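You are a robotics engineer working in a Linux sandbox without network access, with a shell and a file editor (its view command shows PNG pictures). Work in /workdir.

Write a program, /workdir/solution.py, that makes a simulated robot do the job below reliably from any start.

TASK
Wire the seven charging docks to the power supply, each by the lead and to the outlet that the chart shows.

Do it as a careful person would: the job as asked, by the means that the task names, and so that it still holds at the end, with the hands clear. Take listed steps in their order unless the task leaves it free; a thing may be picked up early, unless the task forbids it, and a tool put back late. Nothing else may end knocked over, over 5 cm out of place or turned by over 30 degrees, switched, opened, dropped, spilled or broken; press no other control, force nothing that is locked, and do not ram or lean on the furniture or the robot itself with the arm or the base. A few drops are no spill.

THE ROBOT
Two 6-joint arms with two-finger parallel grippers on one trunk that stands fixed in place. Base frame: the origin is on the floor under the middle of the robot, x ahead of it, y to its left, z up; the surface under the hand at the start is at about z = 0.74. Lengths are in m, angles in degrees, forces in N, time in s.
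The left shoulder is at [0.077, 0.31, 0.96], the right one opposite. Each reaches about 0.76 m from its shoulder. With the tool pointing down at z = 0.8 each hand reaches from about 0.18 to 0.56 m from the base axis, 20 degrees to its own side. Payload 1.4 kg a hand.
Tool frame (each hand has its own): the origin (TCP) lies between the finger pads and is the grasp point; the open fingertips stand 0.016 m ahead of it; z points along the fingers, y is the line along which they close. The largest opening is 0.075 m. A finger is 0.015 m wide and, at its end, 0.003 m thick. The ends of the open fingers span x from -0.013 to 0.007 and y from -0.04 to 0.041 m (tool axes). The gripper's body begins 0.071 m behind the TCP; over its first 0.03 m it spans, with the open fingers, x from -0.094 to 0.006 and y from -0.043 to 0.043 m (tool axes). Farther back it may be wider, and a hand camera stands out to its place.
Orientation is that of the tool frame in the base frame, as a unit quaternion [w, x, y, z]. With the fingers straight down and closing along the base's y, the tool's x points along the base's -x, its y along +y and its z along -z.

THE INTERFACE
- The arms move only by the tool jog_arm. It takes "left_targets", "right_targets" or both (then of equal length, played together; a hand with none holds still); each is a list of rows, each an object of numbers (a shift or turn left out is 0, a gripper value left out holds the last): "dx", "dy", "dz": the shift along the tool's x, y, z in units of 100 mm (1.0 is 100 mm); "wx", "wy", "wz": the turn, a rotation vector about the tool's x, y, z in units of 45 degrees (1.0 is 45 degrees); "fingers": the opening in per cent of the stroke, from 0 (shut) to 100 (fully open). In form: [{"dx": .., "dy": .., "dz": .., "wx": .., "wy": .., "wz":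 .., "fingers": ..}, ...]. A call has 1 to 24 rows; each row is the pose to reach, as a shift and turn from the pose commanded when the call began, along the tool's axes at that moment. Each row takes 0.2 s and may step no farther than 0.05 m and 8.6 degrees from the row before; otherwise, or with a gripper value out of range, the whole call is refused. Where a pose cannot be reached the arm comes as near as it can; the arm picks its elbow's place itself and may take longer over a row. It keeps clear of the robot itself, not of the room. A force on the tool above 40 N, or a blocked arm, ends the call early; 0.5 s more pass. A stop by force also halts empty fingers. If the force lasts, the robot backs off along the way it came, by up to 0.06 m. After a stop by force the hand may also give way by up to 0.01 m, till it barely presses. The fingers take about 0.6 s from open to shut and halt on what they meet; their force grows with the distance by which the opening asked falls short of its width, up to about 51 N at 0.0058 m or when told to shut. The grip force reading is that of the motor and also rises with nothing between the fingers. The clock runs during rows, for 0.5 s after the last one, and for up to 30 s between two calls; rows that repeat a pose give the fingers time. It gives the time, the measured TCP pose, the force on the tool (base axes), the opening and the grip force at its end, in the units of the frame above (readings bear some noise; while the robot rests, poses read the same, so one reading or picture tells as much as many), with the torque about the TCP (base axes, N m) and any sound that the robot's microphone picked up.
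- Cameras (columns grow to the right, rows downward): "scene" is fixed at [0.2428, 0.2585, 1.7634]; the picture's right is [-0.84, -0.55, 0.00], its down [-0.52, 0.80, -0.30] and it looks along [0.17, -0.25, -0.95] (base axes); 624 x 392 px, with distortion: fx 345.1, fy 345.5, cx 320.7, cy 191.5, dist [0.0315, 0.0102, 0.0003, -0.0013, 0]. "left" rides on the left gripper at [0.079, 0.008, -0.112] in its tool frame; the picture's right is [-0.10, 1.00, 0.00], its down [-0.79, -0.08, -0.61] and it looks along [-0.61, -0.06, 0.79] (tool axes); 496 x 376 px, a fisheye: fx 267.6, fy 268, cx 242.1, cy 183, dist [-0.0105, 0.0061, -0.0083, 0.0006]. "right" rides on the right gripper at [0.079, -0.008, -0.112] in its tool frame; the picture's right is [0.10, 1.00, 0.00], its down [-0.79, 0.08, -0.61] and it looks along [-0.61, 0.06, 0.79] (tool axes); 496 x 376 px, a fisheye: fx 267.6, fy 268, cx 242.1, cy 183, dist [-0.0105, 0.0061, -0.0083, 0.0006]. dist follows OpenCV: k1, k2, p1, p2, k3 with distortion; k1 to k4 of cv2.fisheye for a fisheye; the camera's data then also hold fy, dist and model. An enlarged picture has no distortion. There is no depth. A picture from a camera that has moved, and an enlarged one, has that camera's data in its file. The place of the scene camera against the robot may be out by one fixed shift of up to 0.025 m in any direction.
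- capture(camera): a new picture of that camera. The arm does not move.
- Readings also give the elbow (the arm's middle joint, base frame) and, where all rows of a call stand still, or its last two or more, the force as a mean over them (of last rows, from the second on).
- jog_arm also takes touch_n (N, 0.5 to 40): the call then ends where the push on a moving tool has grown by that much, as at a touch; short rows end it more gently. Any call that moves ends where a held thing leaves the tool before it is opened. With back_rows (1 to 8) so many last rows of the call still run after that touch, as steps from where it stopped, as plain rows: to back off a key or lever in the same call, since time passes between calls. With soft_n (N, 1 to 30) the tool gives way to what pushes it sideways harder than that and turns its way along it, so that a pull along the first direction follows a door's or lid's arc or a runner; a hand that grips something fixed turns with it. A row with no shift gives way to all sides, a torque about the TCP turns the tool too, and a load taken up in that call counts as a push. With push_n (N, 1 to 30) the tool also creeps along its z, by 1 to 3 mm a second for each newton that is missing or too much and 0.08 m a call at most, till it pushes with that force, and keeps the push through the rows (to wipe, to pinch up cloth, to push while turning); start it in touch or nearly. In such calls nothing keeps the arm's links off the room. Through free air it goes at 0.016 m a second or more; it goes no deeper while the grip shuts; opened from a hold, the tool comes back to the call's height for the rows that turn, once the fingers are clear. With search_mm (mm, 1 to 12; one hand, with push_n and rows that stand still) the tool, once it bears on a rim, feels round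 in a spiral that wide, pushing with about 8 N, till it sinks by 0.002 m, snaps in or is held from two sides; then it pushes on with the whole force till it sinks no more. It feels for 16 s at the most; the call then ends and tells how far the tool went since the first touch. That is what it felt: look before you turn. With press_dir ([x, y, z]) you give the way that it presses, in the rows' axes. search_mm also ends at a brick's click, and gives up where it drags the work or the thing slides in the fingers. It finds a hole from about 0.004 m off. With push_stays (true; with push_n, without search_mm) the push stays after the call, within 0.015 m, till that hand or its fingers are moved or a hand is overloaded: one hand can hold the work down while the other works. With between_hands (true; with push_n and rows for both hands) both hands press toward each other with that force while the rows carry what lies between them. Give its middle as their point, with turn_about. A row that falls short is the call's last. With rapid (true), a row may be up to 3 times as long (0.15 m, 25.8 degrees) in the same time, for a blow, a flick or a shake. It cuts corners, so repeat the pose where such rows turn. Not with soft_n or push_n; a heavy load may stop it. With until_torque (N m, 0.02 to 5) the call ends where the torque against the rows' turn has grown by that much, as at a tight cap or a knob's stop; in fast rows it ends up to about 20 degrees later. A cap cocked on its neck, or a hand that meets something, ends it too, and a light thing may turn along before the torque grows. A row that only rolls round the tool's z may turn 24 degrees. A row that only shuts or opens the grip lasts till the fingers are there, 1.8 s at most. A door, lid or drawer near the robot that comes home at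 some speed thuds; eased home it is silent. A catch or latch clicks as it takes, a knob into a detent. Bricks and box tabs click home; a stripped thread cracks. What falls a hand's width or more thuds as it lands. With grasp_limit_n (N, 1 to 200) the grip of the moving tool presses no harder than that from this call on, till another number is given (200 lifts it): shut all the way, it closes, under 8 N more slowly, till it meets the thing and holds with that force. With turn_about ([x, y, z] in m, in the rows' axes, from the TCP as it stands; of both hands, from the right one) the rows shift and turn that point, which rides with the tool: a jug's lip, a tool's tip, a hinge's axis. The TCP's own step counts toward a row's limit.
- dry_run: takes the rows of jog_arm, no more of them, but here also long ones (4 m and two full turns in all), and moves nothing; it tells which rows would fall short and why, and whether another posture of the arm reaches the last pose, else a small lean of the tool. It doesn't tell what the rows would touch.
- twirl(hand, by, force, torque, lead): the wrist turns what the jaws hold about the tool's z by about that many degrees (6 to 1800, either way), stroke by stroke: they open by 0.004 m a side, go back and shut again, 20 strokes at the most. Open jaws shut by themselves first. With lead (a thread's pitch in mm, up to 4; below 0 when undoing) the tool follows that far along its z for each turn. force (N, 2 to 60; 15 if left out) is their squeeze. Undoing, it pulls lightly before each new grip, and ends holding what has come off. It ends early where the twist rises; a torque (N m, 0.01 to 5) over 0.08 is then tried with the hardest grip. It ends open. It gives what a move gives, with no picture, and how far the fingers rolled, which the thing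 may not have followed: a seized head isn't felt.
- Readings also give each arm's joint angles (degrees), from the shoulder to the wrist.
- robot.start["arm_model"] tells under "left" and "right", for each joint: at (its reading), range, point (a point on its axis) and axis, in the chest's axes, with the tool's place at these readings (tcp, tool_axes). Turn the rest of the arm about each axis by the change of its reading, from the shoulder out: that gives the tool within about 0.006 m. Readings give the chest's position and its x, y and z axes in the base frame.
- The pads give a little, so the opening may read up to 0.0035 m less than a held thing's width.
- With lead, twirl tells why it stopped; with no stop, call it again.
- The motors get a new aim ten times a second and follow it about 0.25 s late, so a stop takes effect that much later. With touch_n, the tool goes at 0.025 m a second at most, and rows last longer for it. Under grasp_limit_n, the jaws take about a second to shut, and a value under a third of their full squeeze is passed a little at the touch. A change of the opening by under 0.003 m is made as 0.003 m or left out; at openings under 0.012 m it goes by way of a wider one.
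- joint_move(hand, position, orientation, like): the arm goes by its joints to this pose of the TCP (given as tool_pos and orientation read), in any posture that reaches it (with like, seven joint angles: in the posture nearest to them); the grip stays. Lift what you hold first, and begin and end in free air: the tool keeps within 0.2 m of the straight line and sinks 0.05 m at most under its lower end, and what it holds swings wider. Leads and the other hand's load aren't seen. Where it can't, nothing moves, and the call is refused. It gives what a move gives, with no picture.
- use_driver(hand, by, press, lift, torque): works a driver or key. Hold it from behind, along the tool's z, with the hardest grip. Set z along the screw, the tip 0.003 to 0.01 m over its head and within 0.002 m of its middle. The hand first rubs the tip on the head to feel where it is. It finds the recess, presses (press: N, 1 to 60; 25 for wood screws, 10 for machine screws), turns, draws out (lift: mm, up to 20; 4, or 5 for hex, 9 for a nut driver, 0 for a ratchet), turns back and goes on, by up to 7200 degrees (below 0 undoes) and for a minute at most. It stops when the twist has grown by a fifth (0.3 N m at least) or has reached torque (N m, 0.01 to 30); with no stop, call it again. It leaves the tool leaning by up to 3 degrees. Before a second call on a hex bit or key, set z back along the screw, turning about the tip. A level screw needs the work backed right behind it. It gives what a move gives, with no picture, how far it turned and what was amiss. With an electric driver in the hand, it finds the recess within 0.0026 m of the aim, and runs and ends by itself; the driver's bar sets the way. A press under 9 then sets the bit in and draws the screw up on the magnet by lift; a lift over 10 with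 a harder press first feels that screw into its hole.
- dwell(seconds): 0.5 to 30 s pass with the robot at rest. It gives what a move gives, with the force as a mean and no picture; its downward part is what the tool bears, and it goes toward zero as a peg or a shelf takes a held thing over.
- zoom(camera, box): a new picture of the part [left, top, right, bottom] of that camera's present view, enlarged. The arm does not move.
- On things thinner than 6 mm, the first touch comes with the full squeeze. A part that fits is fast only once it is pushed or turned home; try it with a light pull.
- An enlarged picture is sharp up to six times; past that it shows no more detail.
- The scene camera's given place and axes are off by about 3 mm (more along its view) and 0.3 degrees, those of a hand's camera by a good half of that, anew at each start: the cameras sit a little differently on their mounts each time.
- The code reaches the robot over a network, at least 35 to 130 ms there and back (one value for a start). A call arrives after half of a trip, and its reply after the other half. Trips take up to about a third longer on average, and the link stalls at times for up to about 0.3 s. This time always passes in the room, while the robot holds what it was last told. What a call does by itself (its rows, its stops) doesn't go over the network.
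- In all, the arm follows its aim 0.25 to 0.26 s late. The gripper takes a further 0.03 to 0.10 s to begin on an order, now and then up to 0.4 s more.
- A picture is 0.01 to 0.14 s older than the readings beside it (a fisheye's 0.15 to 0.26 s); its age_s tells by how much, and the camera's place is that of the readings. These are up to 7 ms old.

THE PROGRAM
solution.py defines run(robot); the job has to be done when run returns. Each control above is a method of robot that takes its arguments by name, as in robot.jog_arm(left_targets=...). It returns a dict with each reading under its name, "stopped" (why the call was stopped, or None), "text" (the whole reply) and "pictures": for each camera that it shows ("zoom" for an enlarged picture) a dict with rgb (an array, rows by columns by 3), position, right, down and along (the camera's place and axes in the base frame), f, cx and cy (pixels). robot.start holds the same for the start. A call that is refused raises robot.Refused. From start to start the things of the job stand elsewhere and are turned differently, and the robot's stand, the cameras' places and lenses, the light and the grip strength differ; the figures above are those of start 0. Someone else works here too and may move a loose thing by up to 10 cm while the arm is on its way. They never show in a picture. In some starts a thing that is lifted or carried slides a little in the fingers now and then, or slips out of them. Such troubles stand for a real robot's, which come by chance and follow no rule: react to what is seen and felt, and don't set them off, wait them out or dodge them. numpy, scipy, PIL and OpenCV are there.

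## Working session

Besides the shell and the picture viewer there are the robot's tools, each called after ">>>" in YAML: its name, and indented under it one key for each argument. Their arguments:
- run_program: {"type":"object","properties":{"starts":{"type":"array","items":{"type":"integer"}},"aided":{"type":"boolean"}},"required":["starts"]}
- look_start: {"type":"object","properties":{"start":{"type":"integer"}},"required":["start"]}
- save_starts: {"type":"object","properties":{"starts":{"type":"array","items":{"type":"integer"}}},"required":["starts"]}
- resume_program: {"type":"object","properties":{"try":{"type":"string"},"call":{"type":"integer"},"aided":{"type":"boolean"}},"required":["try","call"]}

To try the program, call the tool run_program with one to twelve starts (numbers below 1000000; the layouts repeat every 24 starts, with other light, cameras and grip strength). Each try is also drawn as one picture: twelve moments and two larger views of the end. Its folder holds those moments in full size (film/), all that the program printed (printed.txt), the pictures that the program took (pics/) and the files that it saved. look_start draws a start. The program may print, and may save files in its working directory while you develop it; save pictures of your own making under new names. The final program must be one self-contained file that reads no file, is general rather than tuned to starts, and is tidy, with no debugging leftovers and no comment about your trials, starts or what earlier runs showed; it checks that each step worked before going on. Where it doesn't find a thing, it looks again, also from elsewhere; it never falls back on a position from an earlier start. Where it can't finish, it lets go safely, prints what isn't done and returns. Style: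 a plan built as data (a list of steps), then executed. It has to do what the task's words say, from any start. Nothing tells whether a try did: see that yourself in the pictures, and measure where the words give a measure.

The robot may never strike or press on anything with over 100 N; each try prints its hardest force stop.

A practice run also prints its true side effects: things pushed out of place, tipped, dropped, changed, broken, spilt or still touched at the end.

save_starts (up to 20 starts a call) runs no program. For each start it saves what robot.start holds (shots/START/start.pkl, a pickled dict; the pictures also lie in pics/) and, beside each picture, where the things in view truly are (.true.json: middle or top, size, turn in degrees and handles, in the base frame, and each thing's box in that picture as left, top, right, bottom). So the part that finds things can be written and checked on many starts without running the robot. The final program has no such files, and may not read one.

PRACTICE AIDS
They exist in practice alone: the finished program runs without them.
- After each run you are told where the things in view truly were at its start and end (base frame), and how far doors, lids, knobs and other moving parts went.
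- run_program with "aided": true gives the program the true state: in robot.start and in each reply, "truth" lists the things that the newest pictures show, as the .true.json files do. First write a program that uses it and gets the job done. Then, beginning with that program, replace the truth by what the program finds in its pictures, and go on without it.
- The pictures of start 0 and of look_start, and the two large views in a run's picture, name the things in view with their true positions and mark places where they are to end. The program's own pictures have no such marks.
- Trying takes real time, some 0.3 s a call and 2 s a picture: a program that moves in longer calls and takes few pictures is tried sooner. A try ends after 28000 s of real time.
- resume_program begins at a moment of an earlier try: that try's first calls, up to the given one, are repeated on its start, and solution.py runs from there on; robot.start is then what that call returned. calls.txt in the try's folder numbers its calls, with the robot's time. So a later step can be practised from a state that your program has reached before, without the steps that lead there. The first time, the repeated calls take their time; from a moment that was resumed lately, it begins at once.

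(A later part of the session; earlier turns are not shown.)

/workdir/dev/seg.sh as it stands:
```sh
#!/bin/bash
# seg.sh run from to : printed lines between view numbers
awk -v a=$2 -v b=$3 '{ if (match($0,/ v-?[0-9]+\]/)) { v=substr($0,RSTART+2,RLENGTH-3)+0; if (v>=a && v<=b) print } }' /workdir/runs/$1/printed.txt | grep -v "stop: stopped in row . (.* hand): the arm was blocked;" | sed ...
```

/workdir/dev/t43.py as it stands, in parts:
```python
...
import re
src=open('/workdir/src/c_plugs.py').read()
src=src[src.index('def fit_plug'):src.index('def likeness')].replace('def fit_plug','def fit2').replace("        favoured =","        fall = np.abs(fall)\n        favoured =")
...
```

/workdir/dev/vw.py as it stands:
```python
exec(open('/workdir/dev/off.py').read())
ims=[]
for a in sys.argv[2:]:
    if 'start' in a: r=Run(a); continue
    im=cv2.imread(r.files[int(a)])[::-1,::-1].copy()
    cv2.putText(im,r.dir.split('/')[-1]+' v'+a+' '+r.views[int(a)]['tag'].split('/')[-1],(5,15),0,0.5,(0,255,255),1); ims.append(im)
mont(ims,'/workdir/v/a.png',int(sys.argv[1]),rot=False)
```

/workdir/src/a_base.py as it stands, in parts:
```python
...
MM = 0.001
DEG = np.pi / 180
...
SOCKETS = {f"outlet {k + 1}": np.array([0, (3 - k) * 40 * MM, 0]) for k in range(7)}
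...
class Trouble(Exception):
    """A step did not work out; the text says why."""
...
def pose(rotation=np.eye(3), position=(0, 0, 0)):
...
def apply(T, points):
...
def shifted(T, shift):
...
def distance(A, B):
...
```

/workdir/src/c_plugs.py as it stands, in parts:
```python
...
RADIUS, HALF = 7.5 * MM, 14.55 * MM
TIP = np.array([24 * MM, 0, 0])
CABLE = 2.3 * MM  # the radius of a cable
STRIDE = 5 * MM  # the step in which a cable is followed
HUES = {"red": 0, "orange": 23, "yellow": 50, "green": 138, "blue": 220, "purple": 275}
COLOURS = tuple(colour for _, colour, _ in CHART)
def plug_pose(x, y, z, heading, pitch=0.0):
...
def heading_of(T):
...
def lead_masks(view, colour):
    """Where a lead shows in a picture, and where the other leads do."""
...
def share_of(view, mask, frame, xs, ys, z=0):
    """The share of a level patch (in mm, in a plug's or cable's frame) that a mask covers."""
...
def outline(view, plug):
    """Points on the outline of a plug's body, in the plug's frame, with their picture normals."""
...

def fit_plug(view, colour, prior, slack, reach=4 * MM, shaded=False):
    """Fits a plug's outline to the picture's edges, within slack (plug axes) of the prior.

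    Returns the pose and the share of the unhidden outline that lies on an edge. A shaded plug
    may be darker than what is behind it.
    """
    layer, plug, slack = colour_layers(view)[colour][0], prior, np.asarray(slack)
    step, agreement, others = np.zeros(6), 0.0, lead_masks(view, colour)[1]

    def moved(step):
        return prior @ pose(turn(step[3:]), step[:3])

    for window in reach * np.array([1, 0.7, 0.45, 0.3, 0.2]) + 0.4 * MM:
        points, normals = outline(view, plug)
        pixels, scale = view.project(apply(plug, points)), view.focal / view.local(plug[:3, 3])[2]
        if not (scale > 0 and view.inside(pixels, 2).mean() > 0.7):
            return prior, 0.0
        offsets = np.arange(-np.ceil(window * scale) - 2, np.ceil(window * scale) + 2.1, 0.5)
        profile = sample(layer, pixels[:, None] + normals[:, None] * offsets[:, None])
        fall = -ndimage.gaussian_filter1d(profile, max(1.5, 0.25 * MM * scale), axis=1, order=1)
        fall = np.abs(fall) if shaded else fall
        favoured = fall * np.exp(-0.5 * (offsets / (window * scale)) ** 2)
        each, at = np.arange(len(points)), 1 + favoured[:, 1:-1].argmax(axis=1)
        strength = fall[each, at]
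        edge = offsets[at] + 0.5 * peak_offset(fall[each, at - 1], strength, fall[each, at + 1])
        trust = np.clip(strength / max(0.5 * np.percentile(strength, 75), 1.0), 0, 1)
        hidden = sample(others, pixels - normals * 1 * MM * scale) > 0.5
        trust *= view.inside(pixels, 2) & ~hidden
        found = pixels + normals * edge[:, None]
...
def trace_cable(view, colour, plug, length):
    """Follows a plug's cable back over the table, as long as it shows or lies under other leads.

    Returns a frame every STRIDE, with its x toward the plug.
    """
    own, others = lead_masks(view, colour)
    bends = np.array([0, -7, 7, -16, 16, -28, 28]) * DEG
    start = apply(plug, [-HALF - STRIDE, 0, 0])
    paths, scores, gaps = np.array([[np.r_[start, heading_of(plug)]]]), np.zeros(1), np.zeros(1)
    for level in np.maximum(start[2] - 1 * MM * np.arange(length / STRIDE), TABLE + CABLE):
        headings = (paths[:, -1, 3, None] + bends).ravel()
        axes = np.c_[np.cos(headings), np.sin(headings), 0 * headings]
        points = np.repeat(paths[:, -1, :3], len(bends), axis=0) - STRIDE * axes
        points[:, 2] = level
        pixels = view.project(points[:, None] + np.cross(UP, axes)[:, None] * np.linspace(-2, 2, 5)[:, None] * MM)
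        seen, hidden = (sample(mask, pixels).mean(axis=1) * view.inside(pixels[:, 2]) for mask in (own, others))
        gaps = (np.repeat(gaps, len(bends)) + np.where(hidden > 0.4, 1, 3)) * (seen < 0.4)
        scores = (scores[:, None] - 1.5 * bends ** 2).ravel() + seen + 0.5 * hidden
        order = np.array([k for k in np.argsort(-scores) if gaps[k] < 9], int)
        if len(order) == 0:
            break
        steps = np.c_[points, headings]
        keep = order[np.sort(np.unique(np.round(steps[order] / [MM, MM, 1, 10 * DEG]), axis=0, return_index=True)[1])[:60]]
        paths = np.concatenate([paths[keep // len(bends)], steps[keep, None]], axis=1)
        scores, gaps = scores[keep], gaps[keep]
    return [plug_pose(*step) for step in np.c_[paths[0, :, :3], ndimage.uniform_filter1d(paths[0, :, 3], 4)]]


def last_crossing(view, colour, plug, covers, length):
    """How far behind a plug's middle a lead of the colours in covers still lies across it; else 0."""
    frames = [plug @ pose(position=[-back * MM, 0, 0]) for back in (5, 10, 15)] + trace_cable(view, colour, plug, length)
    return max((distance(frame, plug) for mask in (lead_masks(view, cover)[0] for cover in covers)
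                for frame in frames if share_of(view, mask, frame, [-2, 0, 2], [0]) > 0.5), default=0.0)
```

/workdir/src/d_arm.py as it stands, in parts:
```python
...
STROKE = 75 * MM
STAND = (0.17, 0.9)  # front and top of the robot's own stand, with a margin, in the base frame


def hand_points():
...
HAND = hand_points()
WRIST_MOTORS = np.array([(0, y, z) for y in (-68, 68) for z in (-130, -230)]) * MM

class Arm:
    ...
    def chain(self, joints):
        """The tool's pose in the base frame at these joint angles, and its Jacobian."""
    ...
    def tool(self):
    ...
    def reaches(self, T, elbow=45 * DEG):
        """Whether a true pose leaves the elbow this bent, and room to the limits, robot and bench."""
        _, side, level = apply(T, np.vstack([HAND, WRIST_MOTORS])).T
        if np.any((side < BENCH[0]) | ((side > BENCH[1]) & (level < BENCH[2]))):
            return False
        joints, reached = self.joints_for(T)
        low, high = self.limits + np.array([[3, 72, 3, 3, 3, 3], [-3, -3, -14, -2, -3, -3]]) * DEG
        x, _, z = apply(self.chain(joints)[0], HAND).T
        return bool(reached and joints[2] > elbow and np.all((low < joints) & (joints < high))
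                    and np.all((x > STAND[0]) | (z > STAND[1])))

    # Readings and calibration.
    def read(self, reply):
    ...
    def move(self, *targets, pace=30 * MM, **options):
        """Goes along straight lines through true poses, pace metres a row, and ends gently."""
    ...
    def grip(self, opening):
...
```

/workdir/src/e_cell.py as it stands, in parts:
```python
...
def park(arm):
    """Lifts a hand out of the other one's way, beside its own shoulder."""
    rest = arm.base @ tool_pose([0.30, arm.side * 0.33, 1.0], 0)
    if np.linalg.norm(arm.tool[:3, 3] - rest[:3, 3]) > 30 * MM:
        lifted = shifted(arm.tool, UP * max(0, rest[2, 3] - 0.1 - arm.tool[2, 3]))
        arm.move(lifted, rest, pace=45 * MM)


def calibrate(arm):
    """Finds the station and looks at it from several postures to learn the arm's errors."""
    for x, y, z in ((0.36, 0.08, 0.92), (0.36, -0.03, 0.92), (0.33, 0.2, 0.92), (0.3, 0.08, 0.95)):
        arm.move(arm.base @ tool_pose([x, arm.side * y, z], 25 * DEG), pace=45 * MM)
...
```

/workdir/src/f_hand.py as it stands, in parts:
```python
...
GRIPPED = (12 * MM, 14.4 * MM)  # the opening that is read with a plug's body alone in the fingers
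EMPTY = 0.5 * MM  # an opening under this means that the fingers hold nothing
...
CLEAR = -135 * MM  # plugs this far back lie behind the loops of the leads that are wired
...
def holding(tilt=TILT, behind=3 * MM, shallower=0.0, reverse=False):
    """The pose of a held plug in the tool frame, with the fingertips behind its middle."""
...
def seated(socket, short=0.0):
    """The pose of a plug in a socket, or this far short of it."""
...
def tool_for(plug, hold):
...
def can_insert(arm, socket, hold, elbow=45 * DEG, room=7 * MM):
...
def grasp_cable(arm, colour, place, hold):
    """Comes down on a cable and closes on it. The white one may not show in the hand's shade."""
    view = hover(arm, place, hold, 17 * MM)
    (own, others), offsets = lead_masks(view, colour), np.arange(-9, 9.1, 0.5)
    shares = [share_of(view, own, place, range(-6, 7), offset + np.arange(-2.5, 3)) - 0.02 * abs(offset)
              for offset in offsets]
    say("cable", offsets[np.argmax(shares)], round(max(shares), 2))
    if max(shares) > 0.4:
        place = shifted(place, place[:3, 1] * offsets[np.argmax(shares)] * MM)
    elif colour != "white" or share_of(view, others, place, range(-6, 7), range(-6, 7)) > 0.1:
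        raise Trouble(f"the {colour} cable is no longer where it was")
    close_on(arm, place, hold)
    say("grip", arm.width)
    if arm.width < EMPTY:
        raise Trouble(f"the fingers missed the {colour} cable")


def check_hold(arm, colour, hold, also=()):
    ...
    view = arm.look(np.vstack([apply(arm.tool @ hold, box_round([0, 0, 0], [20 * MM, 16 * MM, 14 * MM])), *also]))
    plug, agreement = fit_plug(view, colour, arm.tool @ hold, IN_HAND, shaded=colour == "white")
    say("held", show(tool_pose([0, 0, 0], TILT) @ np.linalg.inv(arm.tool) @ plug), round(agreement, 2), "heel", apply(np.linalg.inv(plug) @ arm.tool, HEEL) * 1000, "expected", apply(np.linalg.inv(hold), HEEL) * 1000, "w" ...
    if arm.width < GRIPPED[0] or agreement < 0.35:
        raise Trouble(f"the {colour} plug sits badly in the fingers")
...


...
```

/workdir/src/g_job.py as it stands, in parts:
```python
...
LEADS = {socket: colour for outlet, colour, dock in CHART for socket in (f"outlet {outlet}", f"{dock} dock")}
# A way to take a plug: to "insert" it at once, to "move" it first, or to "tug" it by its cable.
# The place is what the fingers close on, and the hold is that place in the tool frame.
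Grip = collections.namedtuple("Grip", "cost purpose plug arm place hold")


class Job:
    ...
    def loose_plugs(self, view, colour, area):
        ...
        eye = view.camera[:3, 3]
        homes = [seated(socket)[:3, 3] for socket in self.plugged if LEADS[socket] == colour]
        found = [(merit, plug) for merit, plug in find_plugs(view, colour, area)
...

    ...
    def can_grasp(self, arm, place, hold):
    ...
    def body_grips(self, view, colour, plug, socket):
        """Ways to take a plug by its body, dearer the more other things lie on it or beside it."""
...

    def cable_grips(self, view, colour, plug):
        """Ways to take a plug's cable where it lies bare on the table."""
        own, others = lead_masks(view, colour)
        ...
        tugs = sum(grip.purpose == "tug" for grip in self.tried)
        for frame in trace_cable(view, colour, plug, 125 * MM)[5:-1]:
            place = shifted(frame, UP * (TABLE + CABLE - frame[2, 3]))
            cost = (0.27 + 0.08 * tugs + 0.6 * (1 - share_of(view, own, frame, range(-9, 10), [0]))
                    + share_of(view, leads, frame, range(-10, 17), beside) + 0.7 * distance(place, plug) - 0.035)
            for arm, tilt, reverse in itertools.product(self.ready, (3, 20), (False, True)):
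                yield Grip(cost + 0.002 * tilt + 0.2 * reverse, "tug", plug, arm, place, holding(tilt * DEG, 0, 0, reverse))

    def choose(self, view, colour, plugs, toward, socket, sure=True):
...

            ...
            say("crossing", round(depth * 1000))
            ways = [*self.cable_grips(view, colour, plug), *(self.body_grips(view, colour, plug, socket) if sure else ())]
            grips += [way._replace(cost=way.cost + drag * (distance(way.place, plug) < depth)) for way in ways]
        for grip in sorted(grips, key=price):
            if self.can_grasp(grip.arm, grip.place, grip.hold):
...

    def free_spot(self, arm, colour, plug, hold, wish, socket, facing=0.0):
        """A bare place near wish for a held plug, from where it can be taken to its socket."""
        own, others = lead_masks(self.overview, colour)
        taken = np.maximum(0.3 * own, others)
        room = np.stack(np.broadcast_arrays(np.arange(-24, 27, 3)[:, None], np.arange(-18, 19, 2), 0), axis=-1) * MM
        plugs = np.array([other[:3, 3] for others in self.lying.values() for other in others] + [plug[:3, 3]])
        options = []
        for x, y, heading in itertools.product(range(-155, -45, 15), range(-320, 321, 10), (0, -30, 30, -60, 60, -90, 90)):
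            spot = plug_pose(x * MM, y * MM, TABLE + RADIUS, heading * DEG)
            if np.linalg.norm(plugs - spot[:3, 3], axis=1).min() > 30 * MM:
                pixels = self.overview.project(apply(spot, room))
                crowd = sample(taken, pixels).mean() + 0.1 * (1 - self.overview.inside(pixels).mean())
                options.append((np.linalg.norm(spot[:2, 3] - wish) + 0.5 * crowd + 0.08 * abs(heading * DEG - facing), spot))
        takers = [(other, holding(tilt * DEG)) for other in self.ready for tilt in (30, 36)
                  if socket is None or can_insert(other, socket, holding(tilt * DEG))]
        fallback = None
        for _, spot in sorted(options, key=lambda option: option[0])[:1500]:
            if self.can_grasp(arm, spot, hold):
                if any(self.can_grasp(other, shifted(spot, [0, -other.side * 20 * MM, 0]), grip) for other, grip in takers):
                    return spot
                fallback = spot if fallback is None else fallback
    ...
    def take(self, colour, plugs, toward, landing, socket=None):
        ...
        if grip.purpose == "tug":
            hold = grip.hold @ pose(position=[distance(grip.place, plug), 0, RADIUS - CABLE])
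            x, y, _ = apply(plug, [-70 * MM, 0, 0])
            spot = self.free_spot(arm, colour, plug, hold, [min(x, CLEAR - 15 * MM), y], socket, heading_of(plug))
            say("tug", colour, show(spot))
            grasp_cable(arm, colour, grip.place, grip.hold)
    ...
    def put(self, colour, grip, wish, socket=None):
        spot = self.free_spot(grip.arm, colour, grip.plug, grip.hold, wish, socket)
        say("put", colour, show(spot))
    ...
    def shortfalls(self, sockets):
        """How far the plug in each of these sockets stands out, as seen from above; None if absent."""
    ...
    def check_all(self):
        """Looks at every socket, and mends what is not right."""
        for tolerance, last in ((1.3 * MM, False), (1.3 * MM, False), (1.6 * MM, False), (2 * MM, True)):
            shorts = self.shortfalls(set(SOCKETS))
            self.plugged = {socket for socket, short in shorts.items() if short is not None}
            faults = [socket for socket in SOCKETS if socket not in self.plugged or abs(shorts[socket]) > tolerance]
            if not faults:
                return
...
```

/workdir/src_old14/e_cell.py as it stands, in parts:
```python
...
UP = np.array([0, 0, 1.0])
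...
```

View /workdir/v/a.png

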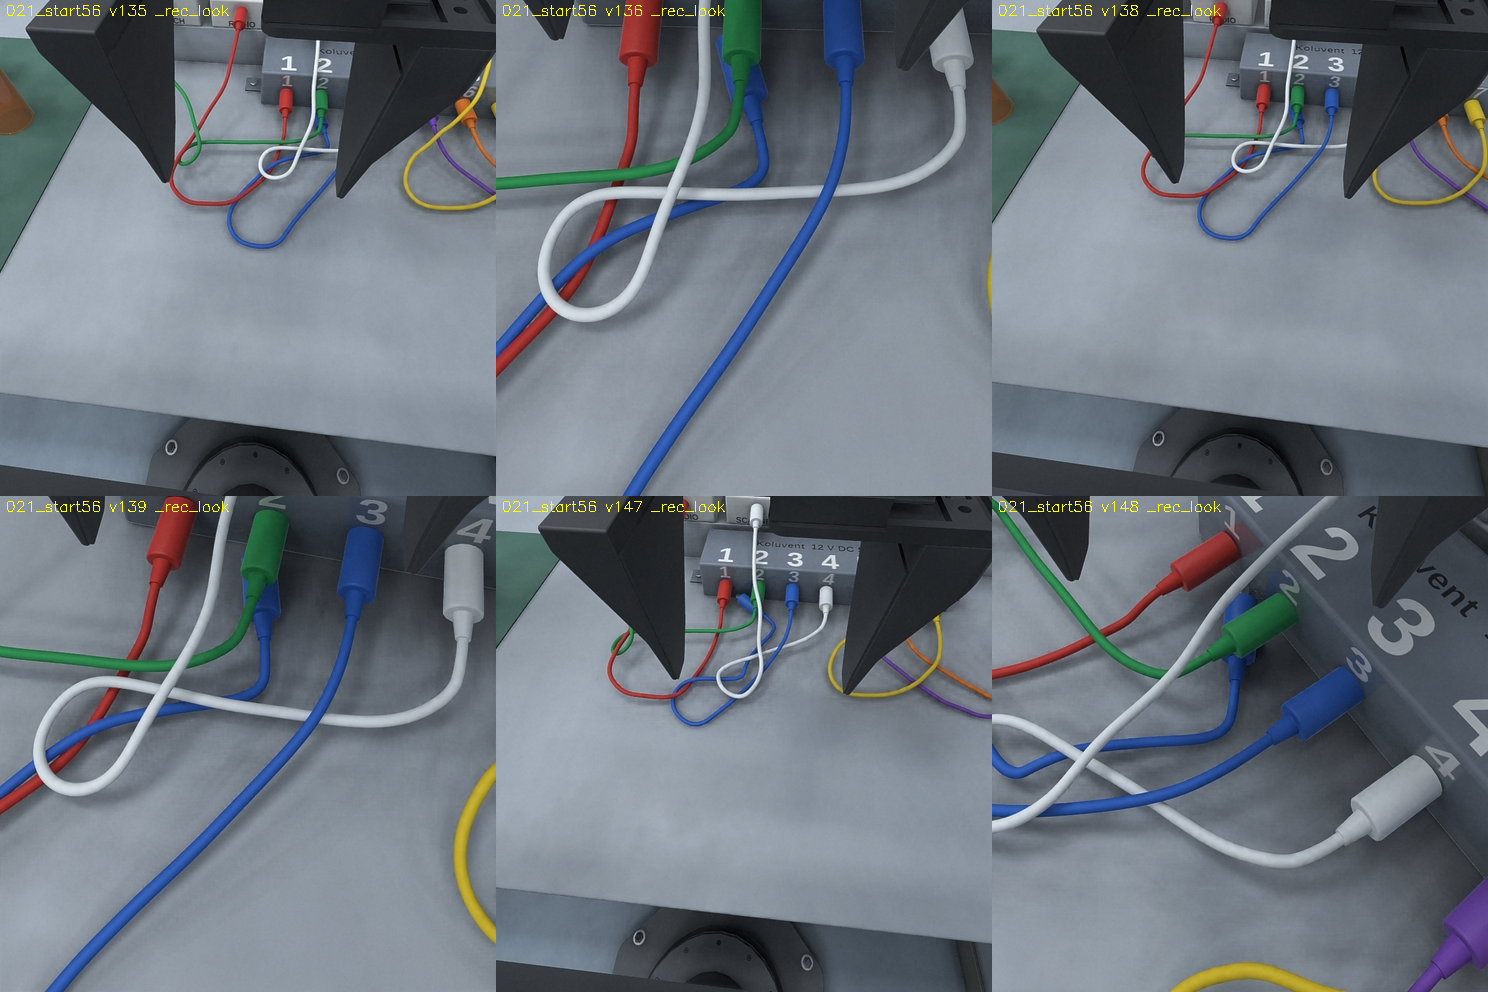

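```bash
cd /workdir; python3 - <<'P'
import glob,re
for f in sorted(glob.glob('runs/0(1[6-9]|2)*/printed.txt'))+sorted(glob.glob('runs/01[6-9]*/printed.txt'))+sorted(glob.glob('runs/02*/printed.txt')):
    L=open(f).read().split('\n')
    for i,l in enumerate(L):
        if re.search(r'\] cable ',l):
            out=[l.split('] ')[1]]
            for m in L[i+1:i+14]:
                t=m.split('] ',1)[-1]
                if t.startswith('down'): out.append('down '+t.split('[')[1].strip(' ]').split()[-1])
                elif t.startswith('grip'): out.append(t)
                elif t.startswith('TROUBLE'): out.append(t[8:]);break
                elif t.startswith(('survey','=====')): break
            print(f.split('/')[1][:11],l.split(']')[0].split()[-1],' | '.join(out))
P
```

```text
016_start13 v69 cable 0.5 0.69 | down 4.18 | grip 0.0023
016_start13 v104 cable 3.0 0.69 | down 1.98 | grip 0.0023
016_start13 v155 cable -5.5 0.28 | the white cable is no longer where it was
016_start13 v158 cable -2.0 0.85 | down 6.97 | grip 0.0011
016_start2 v64 cable 0.0 0.68 | down 2.93 | grip 0.002
016_start2 v92 cable 0.0 0.83 | down 3.18 | grip 0.0022
016_start2 v95 cable -0.5 0.81 | down 2.98 | grip 0.0021
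016_start2 v108 cable 0.0 0.77 | down 3.62 | grip 0.0021
016_start22 v58 cable 0.5 0.79 | down 3.14 | grip 0.0022
016_start22 v86 cable 1.0 0.8 | down 4.13 | grip 0.0026
016_start22 v95 cable 0.5 0.82 | down 2.43 | grip 0.0014
016_start7 v105 cable -1.5 0.8 | down 3.02 | grip 0.0019
017_start11 v80 cable -1.0 0.76 | down 3.53 | grip 0.0018
017_start11 v118 cable 0.0 0.7 | down 3.62 | grip 0.0018
017_start11 v169 cable 1.0 0.62 | down 1.98 | grip 0.0023
017_start18 v127 cable -1.0 0.74 | down 2.5 | grip 0.0055 | the green lead is snagged
017_start9 v107 cable 1.5 0.67 | down 3.97 | grip 0.0017
018_start25 v222 cable -6.5 0.45 | down 9.1 | grip 0.0024 | the white lead is snagged
018_start25 v299 cable -0.5 0.64 | down 2.71 | grip 0.0024 | the white lead is snagged
018_start25 v374 cable -3.0 0.58 | down 2.76 | grip 0.0022 | the white lead is snagged
018_start27 v44 cable 0.0 0.78 | down 3.07 | grip 0.002
018_start27 v53 cable 0.0 0.68 | down 3.22 | grip 0.0 | the fingers missed the purple cable
018_start27 v56 cable 0.0 0.72 | down 3.38 | grip 0.002
018_start27 v116 cable 0.0 0.68 | down 3.61 | grip 0.002
018_start28 v68 cable -0.5 0.72 | down 3.46 | grip 0.0019
018_start29 v79 cable -1.0 0.73 | down 4.81 | grip 0.0019
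018_start29 v115 cable 0.0 0.67 | down 3.94 | grip 0.0016
018_start29 v121 cable 0.0 0.69 | down 4.63 | grip 0.0015
018_start29 v130 cable -0.5 0.74 | down 4.13 | grip 0.0016
018_start29 v139 cable -1.0 0.48 | down 4.02 | grip 0.0027 | the white lead is snagged
018_start29 v144 cable 5.5 0.29 | the white cable is no longer where it was
018_start29 v149 cable 3.5 0.4 | the white cable is no longer where it was
018_start29 v154 cable 3.5 0.49 | down 3.8 | grip 0.0033 | the white lead is snagged
018_start29 v181 cable 3.5 0.56 | down 7.64 | grip 0.0029 | the white lead is snagged
018_start29 v190 cable 7.0 0.39 | the white cable is no longer where it was
018_start29 v201 cable 0.0 0.32 | the white cable is no longer where it was
018_start32 v68 cable 1.0 0.7 | down 2.64 | grip 0.002
018_start32 v116 cable 0.5 0.31 | the white cable is no longer where it was
018_start32 v119 cable 0.0 0.0 | the white cable is no longer where it was
018_start34 v51 cable -0.5 0.69 | down 4.31 | grip 0.0018 | the purple lead is snagged
018_start34 v76 cable -0.5 0.71 | down 4.77 | grip 0.0018
018_start34 v123 cable 0.0 0.46 | down 6.61 | grip 0.0023 | the white lead is snagged
019_start36 v114 cable 0.5 0.72 | down 1.78 | grip 0.0015
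019_start41 v115 cable 0.0 0.0 | the red cable is no longer where it was
019_start41 v118 cable -1.0 0.31 | the red cable is no longer where it was
019_start41 v125 cable -2.0 0.03 | the red cable is no longer where it was
019_start43 v105 cable -1.5 0.97 | down 7.85 | grip 0.0077 | the blue lead is snagged
019_start43 v118 cable -3.0 0.66 | down 4.87 | grip 0.0022
019_start47 v117 cable 1.0 0.76 | down 3.22 | grip 0.0019
019_start47 v132 cable 1.5 0.72 | down 6.98 | grip 0.0 | the fingers missed the blue cable
020_start63 v141 cable 1.0 0.81 | down 6.39 | grip 0.0021
020_start67 v125 cable -2.0 0.75 | down 3.43 | grip 0.0014
020_start68 v46 cable 0.0 0.71 | down 3.91 | grip 0.002
020_start68 v109 cable 2.0 0.74 | down 4.88 | grip 0.002
020_start71 v100 cable 0.5 0.82 | down 3.3 | grip 0.0021
020_start71 v121 cable 0.0 0.69 | down 2.81 | grip 0.0018
021_start50 v86 cable -1.5 0.64 | down 1.73 | grip 0.0019
021_start50 v113 cable 0.0 0.78 | down 3.35 | grip 0.0018
021_start50 v122 cable 1.0 0.71 | down 3.14 | grip 0.0018
021_start51 v26 cable 0.0 0.73 | down 3.4 | grip 0.002
021_start55 v71 cable -5.0 0.7 | down 3.17 | grip 0.0021
021_start55 v74 cable -1.5 0.76 | down 3.29 | grip 0.0029
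021_start55 v77 cable -2.5 0.74 | down 2.89 | grip 0.0034
021_start55 v153 cable 0.0 0.74 | down 3.96 | grip 0.0023
021_start55 v162 cable 0.5 0.81 | down 3.55 | grip 0.0023
021_start56 v48 cable 0.0 0.82 | down 5.77 | grip 0.0018
021_start56 v116 cable 0.0 0.8 | down 4.46 | grip 0.0021
021_start56 v137 cable 0.0 0.0 | the blue cable is no longer where it was
021_start56 v140 cable -5.0 0.45 | down 8.08 | grip 0.0033 | the blue lead is snagged
021_start56 v143 cable 1.0 0.27 | the blue cable is no longer where it was
021_start56 v146 cable -2.5 0.34 | the blue cable is no longer where it was
021_start56 v149 cable 9.0 0.51 | down 9.03 | grip 0.0018 | the blue lead is snagged
021_start57 v37 cable 0.5 0.8 | down 1.75 | grip 0.0022
021_start57 v134 cable -1.0 0.79 | down 1.37 | grip 0.0019
021_start58 v116 cable 0.0 0.0 | the yellow cable is no longer where it was
021_start58 v128 cable 2.5 0.75 | down 4.93 | grip 0.0017
021_start58 v131 cable 0.0 0.79 | down 8.11 | grip 0.0 | the fingers missed the orange cable
021_start91 v81 cable 0.5 0.72 | down 2.77 | grip 0.0016
021_start91 v131 cable -0.5 0.82 | down 3.26 | grip 0.0019
```

```bash
cd /workdir; cat dev/t55.py; dev/seg.sh 021_start58 81 86 150 | head -40
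```

```text
exec(open('/workdir/dev/off.py').read())
cases=pickle.load(open('/workdir/dev/holds2.pkl','rb'))
for name in ['used','expected','want']+list(cases[0]['fits']):
    D=[];A=[]
    for c in cases:
        h,a={'used':(c['H'],1),'expected':(c['E'],1),'want':(c['W'],1)}.get(name) or c['fits'][name]
        rel=np.linalg.inv(c['H'])@h; D.append(np.r_[(apply(rel,TIP)-TIP)*1000,heading_of(rel)/DEG,pitch_of(rel)/DEG]); A.append(a)
    D=np.array(D); sn=np.array([c['sn'] for c in cases]); p11=np.array([c['p11'] for c in cases]); ok=np.array([c['ok'] for c in cases]); z4=np.array([c['z4'] for c in cases])
    print('%-9s'%name,'home sd %.2f p11 sd %.2f'%(np.nanstd(sn+D[:,0]),np.nanstd((p11+D[:,0])[ok])),'mean',D.mean(0),'sd',D.std(0),'agree %.2f min %.2f'%(np.mean(A),np.min(A)),'| failed dz',D[~ok,2].round(1))
print(z4[~ok])
[c370 v81] held (10.9 0.7 -12.0 h-0.2 p0.8) 0.74 heel [-8.19 -0.72 -4.78] expected [-8.46 -0.69 -4.77] w 0.0134
[c370 v81] socket True [ 0. -0.58 -0.42] tip [-12.67 0.4 1.56] bias [ 0.02 0. -0.37 0.1 0.07 -0.13] elbow 117
[c376 v81] near [-3.67 -0.12 0.15]
[c377 v81] poke [ 4.6 0.03 -0.43]
[c378 v81] push (4, 4) [5.92 0.74 0.17] 0.0134 
[c379 v81] push (8, 11, 11) [9.6 1.12 1.1 ] 0.0134 
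[c380 v81] push (11, 15, 18, 20, 20) [10.74 0.36 0.82] 0.0134 
[c382 v81] push (12, 18, 23, 26, 26) [16.45 0.18 2.06] 0.0134 snap
[c386 v81] ===== connect ('pager dock',)
[c388 v82] survey right -158 orange(-170.4 -131.7 -19.4 h-93.7 p-5.7)
[c390 v83] crossing 0
[c390 v83] choice move left 0.22 (-168.7 -129.8 -19.3 h-95.6 p1.7) 1 place (-168.7 -129.8 -19.3 h-95.6 p1.7) hold (11.2 0.0 -12.2 h0.0 p-6.0)
[c395 v84] hover (-167.2 -137.0 -15.6 h-96.2 p1.2) 1.00 (-166.9 -134.9 -14.6 h-96.3 p0.1) 1.00 (-166.5 -131.4 -10.5 h-96.9 p2.9) 0.30 (-167.0 -136.0 -
[c399 v84] down 1.1 [-0.06 0.41 1.15]
[c400 v84] grip 0.0134
[c402 v85] held (13.6 1.6 -12.7 h0.2 p-3.9) 0.67 heel [-10.45 -1.51 -4.92] expected [-8.3 0. -4.91] w 0.0134
[c402 v85] fit False draped False
[c402 v85] put orange (-125.0 -50.0 -17.5 h0.0 p0.0)
[c403 v85] haul (-127.9 -53.4 25.8 h-0.6 p4.0) strain 0.7 0.0134
[c404 v85] haul (-126.5 -52.6 -1.2 h-0.0 p3.8) strain 0.4 0.0134
[c409 v85] stop: out of reach, approached as far as the arm can: row 2 (row 2: the arm would meet the other arm; short by 0.011 m and 0.0 degrees)
[c409 v85] TROUBLE the left arm was stopped on its way
[c411 v85] stop: out of reach, approached as far as the arm can: row 2 (row 2: the arm would meet the other arm; short by 0.009 m and 1.0 degrees)
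[c411 v85] ===== connect ('pager dock',)
[c411 v85] settle refused it found no way there; nothing moved
[c412 v85] stop: out of reach, approached as far as the arm can: row 1 (row 1: the arm would meet the other arm; short by 0.017 m and 2.0 degrees)
[c412 v85] TROUBLE the left arm was stopped on its way
[c414 v85] stop: out of reach, approached as far as the arm can: row 1 (row 1: the arm would meet the other arm; short by 0.005 m and 2.0 degrees)
[c414 v85] ===== connect ('pager dock',)
[c414 v85] settle refused it found no way there; nothing moved
[c415 v85] stop: out of reach, approached as far as the arm can: row 1 (row 1: the arm would meet the other arm; short by 0.015 m and 2.0 degrees)
[c415 v85] TROUBLE the left arm was stopped on its way
[c415 v85] settle refused it found no way there; nothing moved
[c416 v85] stop: out of reach, approached as far as the arm can: row 1 (row 1: the arm would meet the other arm; short by 0.004 m and 2.0 degrees)
[c416 v85] ===== connect ('pager dock',)
[c416 v85] settle refused it found no way there; nothing moved
[c417 v85] stop: out of reach, approached as far as the arm can: row 1 (row 1: the arm would meet the other arm; short by 0.016 m and 2.0 degrees)
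[c417 v85] TROUBLE the left arm was stopped on its way
[c417 v85] settle refused it found no way there; nothing moved
[c418 v85] stop: out of reach, approached as far as the arm can: row 1 (row 1: the arm would meet the other arm; short by 0.004 m and 2.0 degrees)
```

```bash
cd /workdir; cat dev/t54.py; python3 dev/t55.py
```

```text
exec(open('/workdir/dev/off.py').read())
cases=pickle.load(open('/workdir/dev/holds.pkl','rb'))
def mk(d):
    return View(dict(rgb=cv2.imread(d['file'])[:,:,::-1],f=d['focal'],cx=d['centre'][0],cy=d['centre'][1]),d['camera'].copy())
_outline=outline; LIM=[None]
def outline(view,plug):
    p,n=_outline(view,plug)
    if LIM[0] is None: return p,n
    k=LIM[0](p); return p[k],n[k]
TOOL=[None]; PL=[None]
def outline(view,plug):
    p,n=_outline(view,plug)
    if LIM[0] is None: return p,n
    k=LIM[0](p,apply(np.linalg.inv(TOOL[0])@plug,p)); return p[k],n[k]
V={'old':(None,IN_HAND),'old3':(None,IN_HAND*[.6,1,.8,1,1,1]),
   'occl':(lambda p,t:(np.abs(p[:,1])<6.6*MM)|(p[:,0]>7*MM)|(t[:,0]>7*MM),IN_HAND),
   'occl3':(lambda p,t:(np.abs(p[:,1])<6.6*MM)|(p[:,0]>3*MM)|(t[:,0]>6*MM),IN_HAND*[.7,1,1,1,1,1])}
for c in cases:
    v=mk(c['v2d']); T=c['v2d']['tool']; c['fits']={}; TOOL[0]=T
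    for name,(lim,slack) in V.items():
        LIM[0]=lim
        p,a=fit_plug(v,c['col'],T@c['E'],slack,shaded=c['col']=='white'); c['fits'][name]=(np.linalg.inv(T)@p,a)
pickle.dump(cases,open('/workdir/dev/holds2.pkl','wb'))
used      home sd 0.97 p11 sd 1.22 mean [ 0. -0.  0. -0.  0.] sd [0. 0. 0. 0. 0.] agree 1.00 min 1.00 | failed dz [ 0. -0. -0. -0. -0.  0. -0.  0. -0.  0. -0.  0.  0. -0.  0.  0. -0. -0. -0.  0.]
expected  home sd 1.56 p11 sd 1.78 mean [-0.9  -0.28 -1.07 -0.06 -2.23] sd [1.95 1.26 0.89 0.65 1.39] agree 1.00 min 1.00 | failed dz [-0.3 -0.9  0.1 -0.5  0.4 -1.1  0.1 -1.   0.2  0.3  1.2 -0.8 -1.2  0.5 -0.5 -1.4 -0.9 -2.5 -1.1 -1.8]
want      home sd 1.68 p11 sd 2.02 mean [-0.56 -0.29 -0.63 -0.06 -2.23] sd [2.41 1.26 1.21 0.65 1.39] agree 1.00 min 1.00 | failed dz [-0.  -0.8  0.6  1.3 -0.6 -0.2  0.6 -0.8 -0.8 -0.   2.2 -0.7  0.4 -2.4 -1.1 -1.2  1.5 -1.9 -1.  -1.1]
old       home sd 0.86 p11 sd 1.14 mean [-0.14 -0.02  0.04 -0.03 -0.12] sd [0.63 0.16 0.2  0.29 0.44] agree 0.70 min 0.50 | failed dz [ 0.3  0.3  1.5  0.1  0.4  0.1  0.5 -0.1  0.5  0.4  0.2  0.  -0.1  0.2  0.1  0.1 -0.2 -0.2 -0.1 -0.2]
old3      home sd 0.99 p11 sd 1.20 mean [-0.29 -0.02  0.07 -0.03 -0.17] sd [1.02 0.18 0.37 0.3  0.74] agree 0.69 min 0.35 | failed dz [ 0.4  0.5  1.7  0.2  0.7  0.1  0.7  0.   0.8  0.8  0.3  0.  -0.3  0.2  0.1  0.2 -0.3 -0.4 -0.2 -0.2]
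occl      home sd 1.02 p11 sd 1.25 mean [-0.47 -0.03  0.14 -0.03 -0.35] sd [1.17 0.21 0.35 0.36 0.83] agree 0.88 min 0.50 | failed dz [ 0.5  0.6  1.7  0.4  1.2  0.3  0.8  0.   1.   1.   0.7  0.2 -0.   0.4  0.3  0.3 -0.3 -0.4 -0.1 -0.2]
occl3     home sd 0.99 p11 sd 1.19 mean [-0.61 -0.03  0.17 -0.03 -0.42] sd [1.17 0.21 0.36 0.32 0.87] agree 0.82 min 0.28 | failed dz [ 0.5  0.7  1.6  0.4  1.   0.2  0.9  0.1  1.   1.   0.5  0.2 -0.2  0.3  0.2  0.4 -0.3 -0.3 -0.1 -0.2]
[ 2.4   6.08   nan  1.26  4.41  2.77  1.79 -2.01  3.27  1.37  6.62  6.87  0.89 -2.72 -2.1   5.51  1.85  1.93 -1.47 -1.68]
```

```bash
cd /workdir; python3 - <<'P'
import re
def sub(f,a,b):
    s=open('src/'+f).read(); assert s.count(a)==1,(f,a,s.count(a)); open('src/'+f,'w').write(s.replace(a,b))
# 1 arm-arm
sub('d_arm.py','''STAND = (0.17, 0.9)  # front and top of the robot's own stand, with a margin, in the base frame
''','''STAND = (0.17, 0.9)  # front and top of the robot's own stand, with a margin, in the base frame
PARKED = (0.2, 0.93)  # inner side and underside of a parked hand, with a margin, in the base frame
''')
sub('d_arm.py','''        x, _, z = apply(self.chain(joints)[0], HAND).T
        return bool(reached and joints[2] > elbow and np.all((low < joints) & (joints < high))
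                    and np.all((x > STAND[0]) | (z > STAND[1])))
''','''        x, y, z = apply(self.chain(joints)[0], HAND_AND_WRIST).T
        return bool(reached and joints[2] > elbow and np.all((low < joints) & (joints < high))
                    and np.all((x > STAND[0]) | (z > STAND[1]))
                    and np.all((-self.side * y < PARKED[0]) | (z < PARKED[1])))
''')
sub('d_arm.py','apply(T, np.vstack([HAND, WRIST_MOTORS])).T','apply(T, HAND_AND_WRIST).T')
sub('d_arm.py','WRIST_MOTORS = np.array([(0, y, z) for y in (-68, 68) for z in (-130, -230)]) * MM','HAND_AND_WRIST = np.vstack([HAND, np.array([(0, y, z) for y in (-68, 68) for z in (-130, -230)]) * MM])')
sub('e_cell.py','''        lifted = shifted(arm.tool, UP * max(0, rest[2, 3] - 0.1 - arm.tool[2, 3]))
        arm.move(lifted, rest, pace=45 * MM)
''','''        lifted = shifted(arm.tool, UP * max(0, rest[2, 3] - 0.1 - arm.tool[2, 3]))
        try:
            arm.move(lifted, rest, pace=45 * MM)
        except Trouble:
            aside = np.array([0, arm.side * 90 * MM, 0])
            arm.move(shifted(arm.tool, aside), shifted(lifted, aside), rest)
''')
# 3 held fit
sub('c_plugs.py','def fit_plug(view, colour, prior, slack, reach=4 * MM, shaded=False):','def fit_plug(view, colour, prior, slack, reach=4 * MM, tool=None):')
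sub('c_plugs.py','''    Returns the pose and the share of the unhidden outline that lies on an edge. A shaded plug
    may be darker than what is behind it.
''','''    Returns the pose and the share of the unhidden outline that lies on an edge. If a tool holds
    the plug, its pads hide the flanks, and a white plug may be darker than what is behind it.
''')
sub('c_plugs.py','''        points, normals = outline(view, plug)
        pixels, scale''','''        points, normals = outline(view, plug)
        if tool is not None:
            ahead = np.maximum(points[:, 0], apply(np.linalg.inv(tool) @ plug, points)[:, 0])
            bare = (np.abs(points[:, 1]) < 6.6 * MM) | (ahead > 7 * MM)
            points, normals = points[bare], normals[bare]
        pixels, scale''')
sub('c_plugs.py','fall = np.abs(fall) if shaded else fall','fall = np.abs(fall) if tool is not None and colour == "white" else fall')
sub('f_hand.py','IN_HAND, shaded=colour == "white")','IN_HAND, tool=arm.tool)')
sub('f_hand.py','if arm.width < GRIPPED[0] or agreement < 0.35:','if arm.width < GRIPPED[0] or agreement < 0.4:')
# 2 tugs
sub('c_plugs.py','''    Returns a frame every STRIDE, with its x toward the plug.
''','''    Returns, for every STRIDE, the length from the plug's middle and a frame with x toward the plug.
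''')
sub('c_plugs.py','''    return [plug_pose(*step) for step in np.c_[paths[0, :, :3], ndimage.uniform_filter1d(paths[0, :, 3], 4)]]
''','''    steps = np.c_[paths[0, :, :3], ndimage.uniform_filter1d(paths[0, :, 3], 4)]
    return [(HALF + (k + 1) * STRIDE, plug_pose(*step)) for k, step in enumerate(steps)]
''')
sub('c_plugs.py','''    frames = [plug @ pose(position=[-back * MM, 0, 0]) for back in (5, 10, 15)] + trace_cable(view, colour, plug, length)
    return max((distance(frame, plug) for mask in (lead_masks(view, cover)[0] for cover in covers)
                for frame in frames if share_of(view, mask, frame, [-2, 0, 2], [0]) > 0.5), default=0.0)
''','''    frames = [(back, plug @ pose(position=[-back, 0, 0])) for back in STRIDE * np.arange(1, 4)]
    frames += trace_cable(view, colour, plug, length)
    return max((back for mask in (lead_masks(view, cover)[0] for cover in covers)
                for back, frame in frames if share_of(view, mask, frame, [-2, 0, 2], [0]) > 0.5), default=0.0)
''')
sub('c_plugs.py','''CABLE = 2.3 * MM  # the radius of a cable
''','''CABLE = 2.3 * MM  # the radius of a cable
TETHER = 345 * MM  # how far from its plugged end the other end of a lead may be taken
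''')
sub('f_hand.py','''    if arm.width < EMPTY:
        raise Trouble(f"the fingers missed the {colour} cable")
''','''    if not EMPTY < arm.width < 2.8 * MM or (arm.tool @ hold - place)[2, 3] > 7.5 * MM:
        raise Trouble(f"the fingers do not have the {colour} cable alone")
''')
sub('g_job.py','''# The place is what the fingers close on, and the hold is that place in the tool frame.
Grip = collections.namedtuple("Grip", "cost purpose plug arm place hold")
''','''# The fingers close on the place, which is back along the lead from the plug; the hold is that
# place in the tool frame.
Grip = collections.namedtuple("Grip", "cost purpose plug arm place hold back", defaults=[0.0])
''')
sub('g_job.py','''    def cable_grips(self, view, colour, plug):
        """Ways to take a plug's cable where it lies bare on the table."""''','''    def cable_grips(self, view, colour, plug, nearest, farthest):
        """Ways to take a stretch of a plug's cable where it lies bare on the table."""''')
sub('g_job.py','''        for frame in trace_cable(view, colour, plug, 125 * MM)[5:-1]:
''','''        for back, frame in trace_cable(view, colour, plug, farthest)[int(nearest / STRIDE):-1]:
''')
sub('g_job.py','+ 0.7 * distance(place, plug) - 0.035)','+ 0.7 * back - 0.035)')
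sub('g_job.py','''                yield Grip(cost + 0.002 * tilt + 0.2 * reverse, "tug", plug, arm, place, holding(tilt * DEG, 0, 0, reverse))
''','''                hold = holding(tilt * DEG, 0, 0, reverse)
                yield Grip(cost + 0.002 * tilt + 0.2 * reverse, "tug", plug, arm, place, hold, back)
''')
sub('g_job.py','''            ways = [*self.cable_grips(view, colour, plug), *(self.body_grips(view, colour, plug, socket) if sure else ())]
            grips += [way._replace(cost=way.cost + drag * (distance(way.place, plug) < depth)) for way in ways]
''','''            ways = [*self.cable_grips(view, colour, plug, 25 * MM, 125 * MM),
                    *self.cable_grips(self.overview, colour, plug, 90 * MM, 175 * MM),
                    *(self.body_grips(view, colour, plug, socket) if sure else ())]
            grips += [way._replace(cost=way.cost + drag * (way.back < depth)) for way in ways]
''')
sub('g_job.py','''    def free_spot(self, arm, colour, plug, hold, wish, socket, facing=0.0):
        """A bare place near wish for a held plug, from where it can be taken to its socket."""
''','''    def free_spot(self, colour, grip, wish, socket, facing=0.0):
        """A bare place near wish for a gripped plug, from where it can be taken to its socket."""
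        anchors = [SOCKETS[other] for other in self.plugged if LEADS[other] == colour]
''')
sub('g_job.py','+ [plug[:3, 3]])\n        options','+ [grip.plug[:3, 3]])\n        options')
sub('g_job.py','''            if np.linalg.norm(plugs - spot[:3, 3], axis=1).min() > 30 * MM:
''','''            slack = all(np.linalg.norm(tool_for(spot, grip.hold)[:3, 3] - anchor) < TETHER - grip.back for anchor in anchors)
            if slack and np.linalg.norm(plugs - spot[:3, 3], axis=1).min() > 30 * MM:
''')
sub('g_job.py','''            if self.can_grasp(arm, spot, hold):
                if any(self.can_grasp(other, shifted(spot, [0, -other.side * 20 * MM, 0]), grip) for other, grip in takers):
''','''            if self.can_grasp(grip.arm, spot, grip.hold):
                if any(self.can_grasp(arm, shifted(spot, [0, -arm.side * 20 * MM, 0]), hold) for arm, hold in takers):
''')
sub('g_job.py','''        takers = [(other, holding(tilt * DEG)) for other in self.ready for tilt in (30, 36)
                  if socket is None or can_insert(other, socket, holding(tilt * DEG))]
''','''        takers = [(arm, holding(tilt * DEG)) for arm in self.ready for tilt in (30, 36)
                  if socket is None or can_insert(arm, socket, holding(tilt * DEG))]
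''')
sub('g_job.py','''            hold = grip.hold @ pose(position=[distance(grip.place, plug), 0, RADIUS - CABLE])
            x, y, _ = apply(plug, [-70 * MM, 0, 0])
            spot = self.free_spot(arm, colour, plug, hold, [min(x, CLEAR - 15 * MM), y], socket, heading_of(plug))
''','''            ahead = min(grip.back, 70 * MM)
            hold = grip.hold @ pose(position=[ahead, 0, RADIUS - CABLE])
            x, y, _ = apply(grip.place, [ahead - 70 * MM, 0, 0])
            wish = [min(x, CLEAR - 15 * MM), y]
            spot = self.free_spot(colour, grip._replace(hold=hold), wish, socket, heading_of(grip.place))
''')
sub('g_job.py','self.free_spot(grip.arm, colour, grip.plug, grip.hold, wish, socket)','self.free_spot(colour, grip, wish, socket)')
# 4 tolerance
sub('g_job.py','''        for tolerance, last in ((1.3 * MM, False), (1.3 * MM, False), (1.6 * MM, False), (2 * MM, True)):''','''        for tolerance, last in ((0.9 * MM, False), (1.1 * MM, False), (1.5 * MM, False), (2 * MM, True)):''')
sub('g_job.py','''            faults = [socket for socket in SOCKETS if socket not in self.plugged or abs(shorts[socket]) > tolerance]
''','''            faults = [socket for socket, short in shorts.items() if short is None or not -2 * MM < short < tolerance]
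''')
sub('g_job.py','shorts = self.shortfalls(set(SOCKETS))','shorts = self.shortfalls(SOCKETS.keys())')
# 5
sub('g_job.py','homes = [seated(socket)[:3, 3] for socket in self.plugged if LEADS[socket] == colour]','homes = [seated(socket, short)[:3, 3] for socket in self.plugged if LEADS[socket] == colour\n                 for short in (0, 14 * MM)]')
P
grep -n "near & sockets\|plugged | sockets" src/g_job.py; grep -h shortfalls runs/021*/printed.txt | python3 -c "
import sys,re,numpy as np
v=[]
for l in sys.stdin:
    d=eval(l[l.index('{'):l.index('}')+1]); 
    if len(d)==14: v+= [(np.mean(x),k) for k,x in d.items() if x]
a=np.array([x for x,k in v]); print(len(a),np.percentile(a,[0,1,5,50,95,99,100]), sorted(v)[-12:], sorted(v)[:6])"
```

```text
312:            near = {socket for socket in self.plugged | sockets if abs(SOCKETS[socket][1] - y) < 135 * MM}
313:            if all(readings[socket] for socket in near & sockets - empty):
224 [-0.7   -0.55  -0.4    0.     0.6    1.631  1.75 ] [(np.float64(0.6), 'scanner dock'), (np.float64(0.65), 'outlet 7'), (np.float64(0.7), 'outlet 6'), (np.float64(0.8500000000000001), 'outlet 4'), (np.float64(0.9), 'outlet 4'), (np.float64(1.0), 'scanner dock'), (np.float64(1.0), 'torch dock'), (np.float64(1.1), 'outlet 1'), (np.float64(1.4), 'outlet 1'), (np.float64(1.7000000000000002), 'scanner dock'), (np.float64(1.75), 'outlet 6'), (np.float64(1.75), 'outlet 6')] [(np.float64(-0.7), 'radio dock'), (np.float64(-0.6), 'radio dock'), (np.float64(-0.55), 'radio dock'), (np.float64(-0.55), 'scrubber dock'), (np.float64(-0.5), 'outlet 2'), (np.float64(-0.5), 'outlet 5')]
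```

```bash
cd /workdir; dev/seg.sh 021_start51 160 180 420 | grep -v haul; python3 dev/vw.py 3 021_start51 163 164 165 166 169 170
```

```text
[c827 v160] held (9.3 -2.2 -11.8 h0.2 p-6.3) 0.74 heel [-5.87 2.24 -5.72] expected [-6.66 2.23 -5.43] w 0.0137
[c827 v160] socket False [ 0. 0. -0.6] tip [-11.89 -0.47 3.21] bias [-0.07 -0. -0.53 -0.13 0.13 0.05] elbow 75
[c830 v160] near [-5.34 0.44 0.24]
[c831 v160] poke [5.78 0.12 0.79]
[c832 v160] push (4, 4) [ 7.47 -0.47 2.24] 0.0137 
[c833 v160] push (8, 11, 11) [11.46 -1.38 2.98] 0.0137 
[c834 v160] push (11, 15, 18, 20, 20) [12.33 -0.46 2.34] 0.0137 
[c836 v160] push (12, 18, 23, 26, 26) [16.61 -0.63 2.44] 0.0137 snap
[c840 v160] ===== check_all ()
[c851 v164] shortfalls {'battery dock': [-0.1, -0.0], 'mister dock': [0.0, -0.0], 'outlet 1': [0.1, 0.2], 'outlet 2': [-0.2, -0.0], 'outlet 3': [-0.0, -0.1], 'outlet 4': [-0.1, 0.0], 'outlet 5': [-0.1, -0.1], 'outlet 6': [1.7, 1.8], 'outlet 7': [-0.0, -0.1], 'pager dock': [-0.1], 'radio dock': [-0.4, -0.4], 'scanner dock': [0.4, 0.2], 'scrubber dock': [0.2, 0.2], 'torch dock': [0.1]} set()
[c851 v164] ===== reseat ('outlet 6', np.float64(0.0017831529450745842))
[c859 v166] hover (-13.1 -78.6 0.6 h-1.9 p1.8) 0.78 (-18.2 -78.0 4.5 h-1.1 p0.0) 0.59 (-15.4 -78.3 12.1 h-0.2 p0.7) 0.15
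[c862 v166] down 6.7 [ 4.39 -5.72 5.72]
[c863 v166] grip 0.0129
[c876 v170] shortfalls {'battery dock': [-0.2, -0.0], 'mister dock': [0.1, 0.1], 'outlet 1': [0.1, 0.2], 'outlet 2': [-0.1, 0.0], 'outlet 3': [-0.0, -0.1], 'outlet 4': [-0.1, 0.1], 'outlet 5': [-0.1, -0.1], 'outlet 6': [1.8, 1.7], 'outlet 7': [-0.0, -0.1], 'pager dock': [-0.1], 'radio dock': [-0.4, -0.5], 'scanner dock': [0.2, 0.2], 'scrubber dock': [0.2, 0.2], 'torch dock': [0.1]} set()
[c876 v170] ===== reseat ('outlet 6', np.float64(0.0017426065624018203))
[c884 v172] hover (-12.3 -80.9 0.8 h1.5 p0.8) 0.68 (-13.7 -79.8 5.6 h2.3 p-0.7) 0.37 (-18.2 -80.3 11.1 h1.2 p0.1) 0.36
[c889 v172] down 7.6 [ 2.16 -3.1 3.86]
[c890 v172] grip 0.0133
[c891 v172] push (4, 4) [13.87 -2.44 3.09] 0.0133 
[c892 v172] push (8, 11, 11) [16.63 -0.82 4.01] 0.0133 
[c893 v172] push (11, 15, 18, 20, 20) [15.21 -2.43 3.93] 0.0133 
[c895 v172] push (12, 18, 23, 26, 26) [15.81 -2.41 4.72] 0.0133 
[c897 v172] push (0, 0) [10.06 -5.95 4.23] 0.0133 
[c911 v176] shortfalls {'battery dock': [-0.2, -0.2], 'mister dock': [0.2, -0.2], 'outlet 1': [0.1, 0.2], 'outlet 2': [-0.1, -0.0], 'outlet 3': [-0.0, -0.1], 'outlet 4': [-0.1, 0.1], 'outlet 5': [-0.1, -0.1], 'outlet 6': [0.8, 0.6], 'outlet 7': [-0.0, -0.3], 'pager dock': [0.0], 'radio dock': [-0.5, -0.4], 'scanner dock': [0.3, 0.2], 'scrubber dock': [0.2, 0.1], 'torch dock': [0.1]} set()
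[c911 v176] ===== finish ()
```

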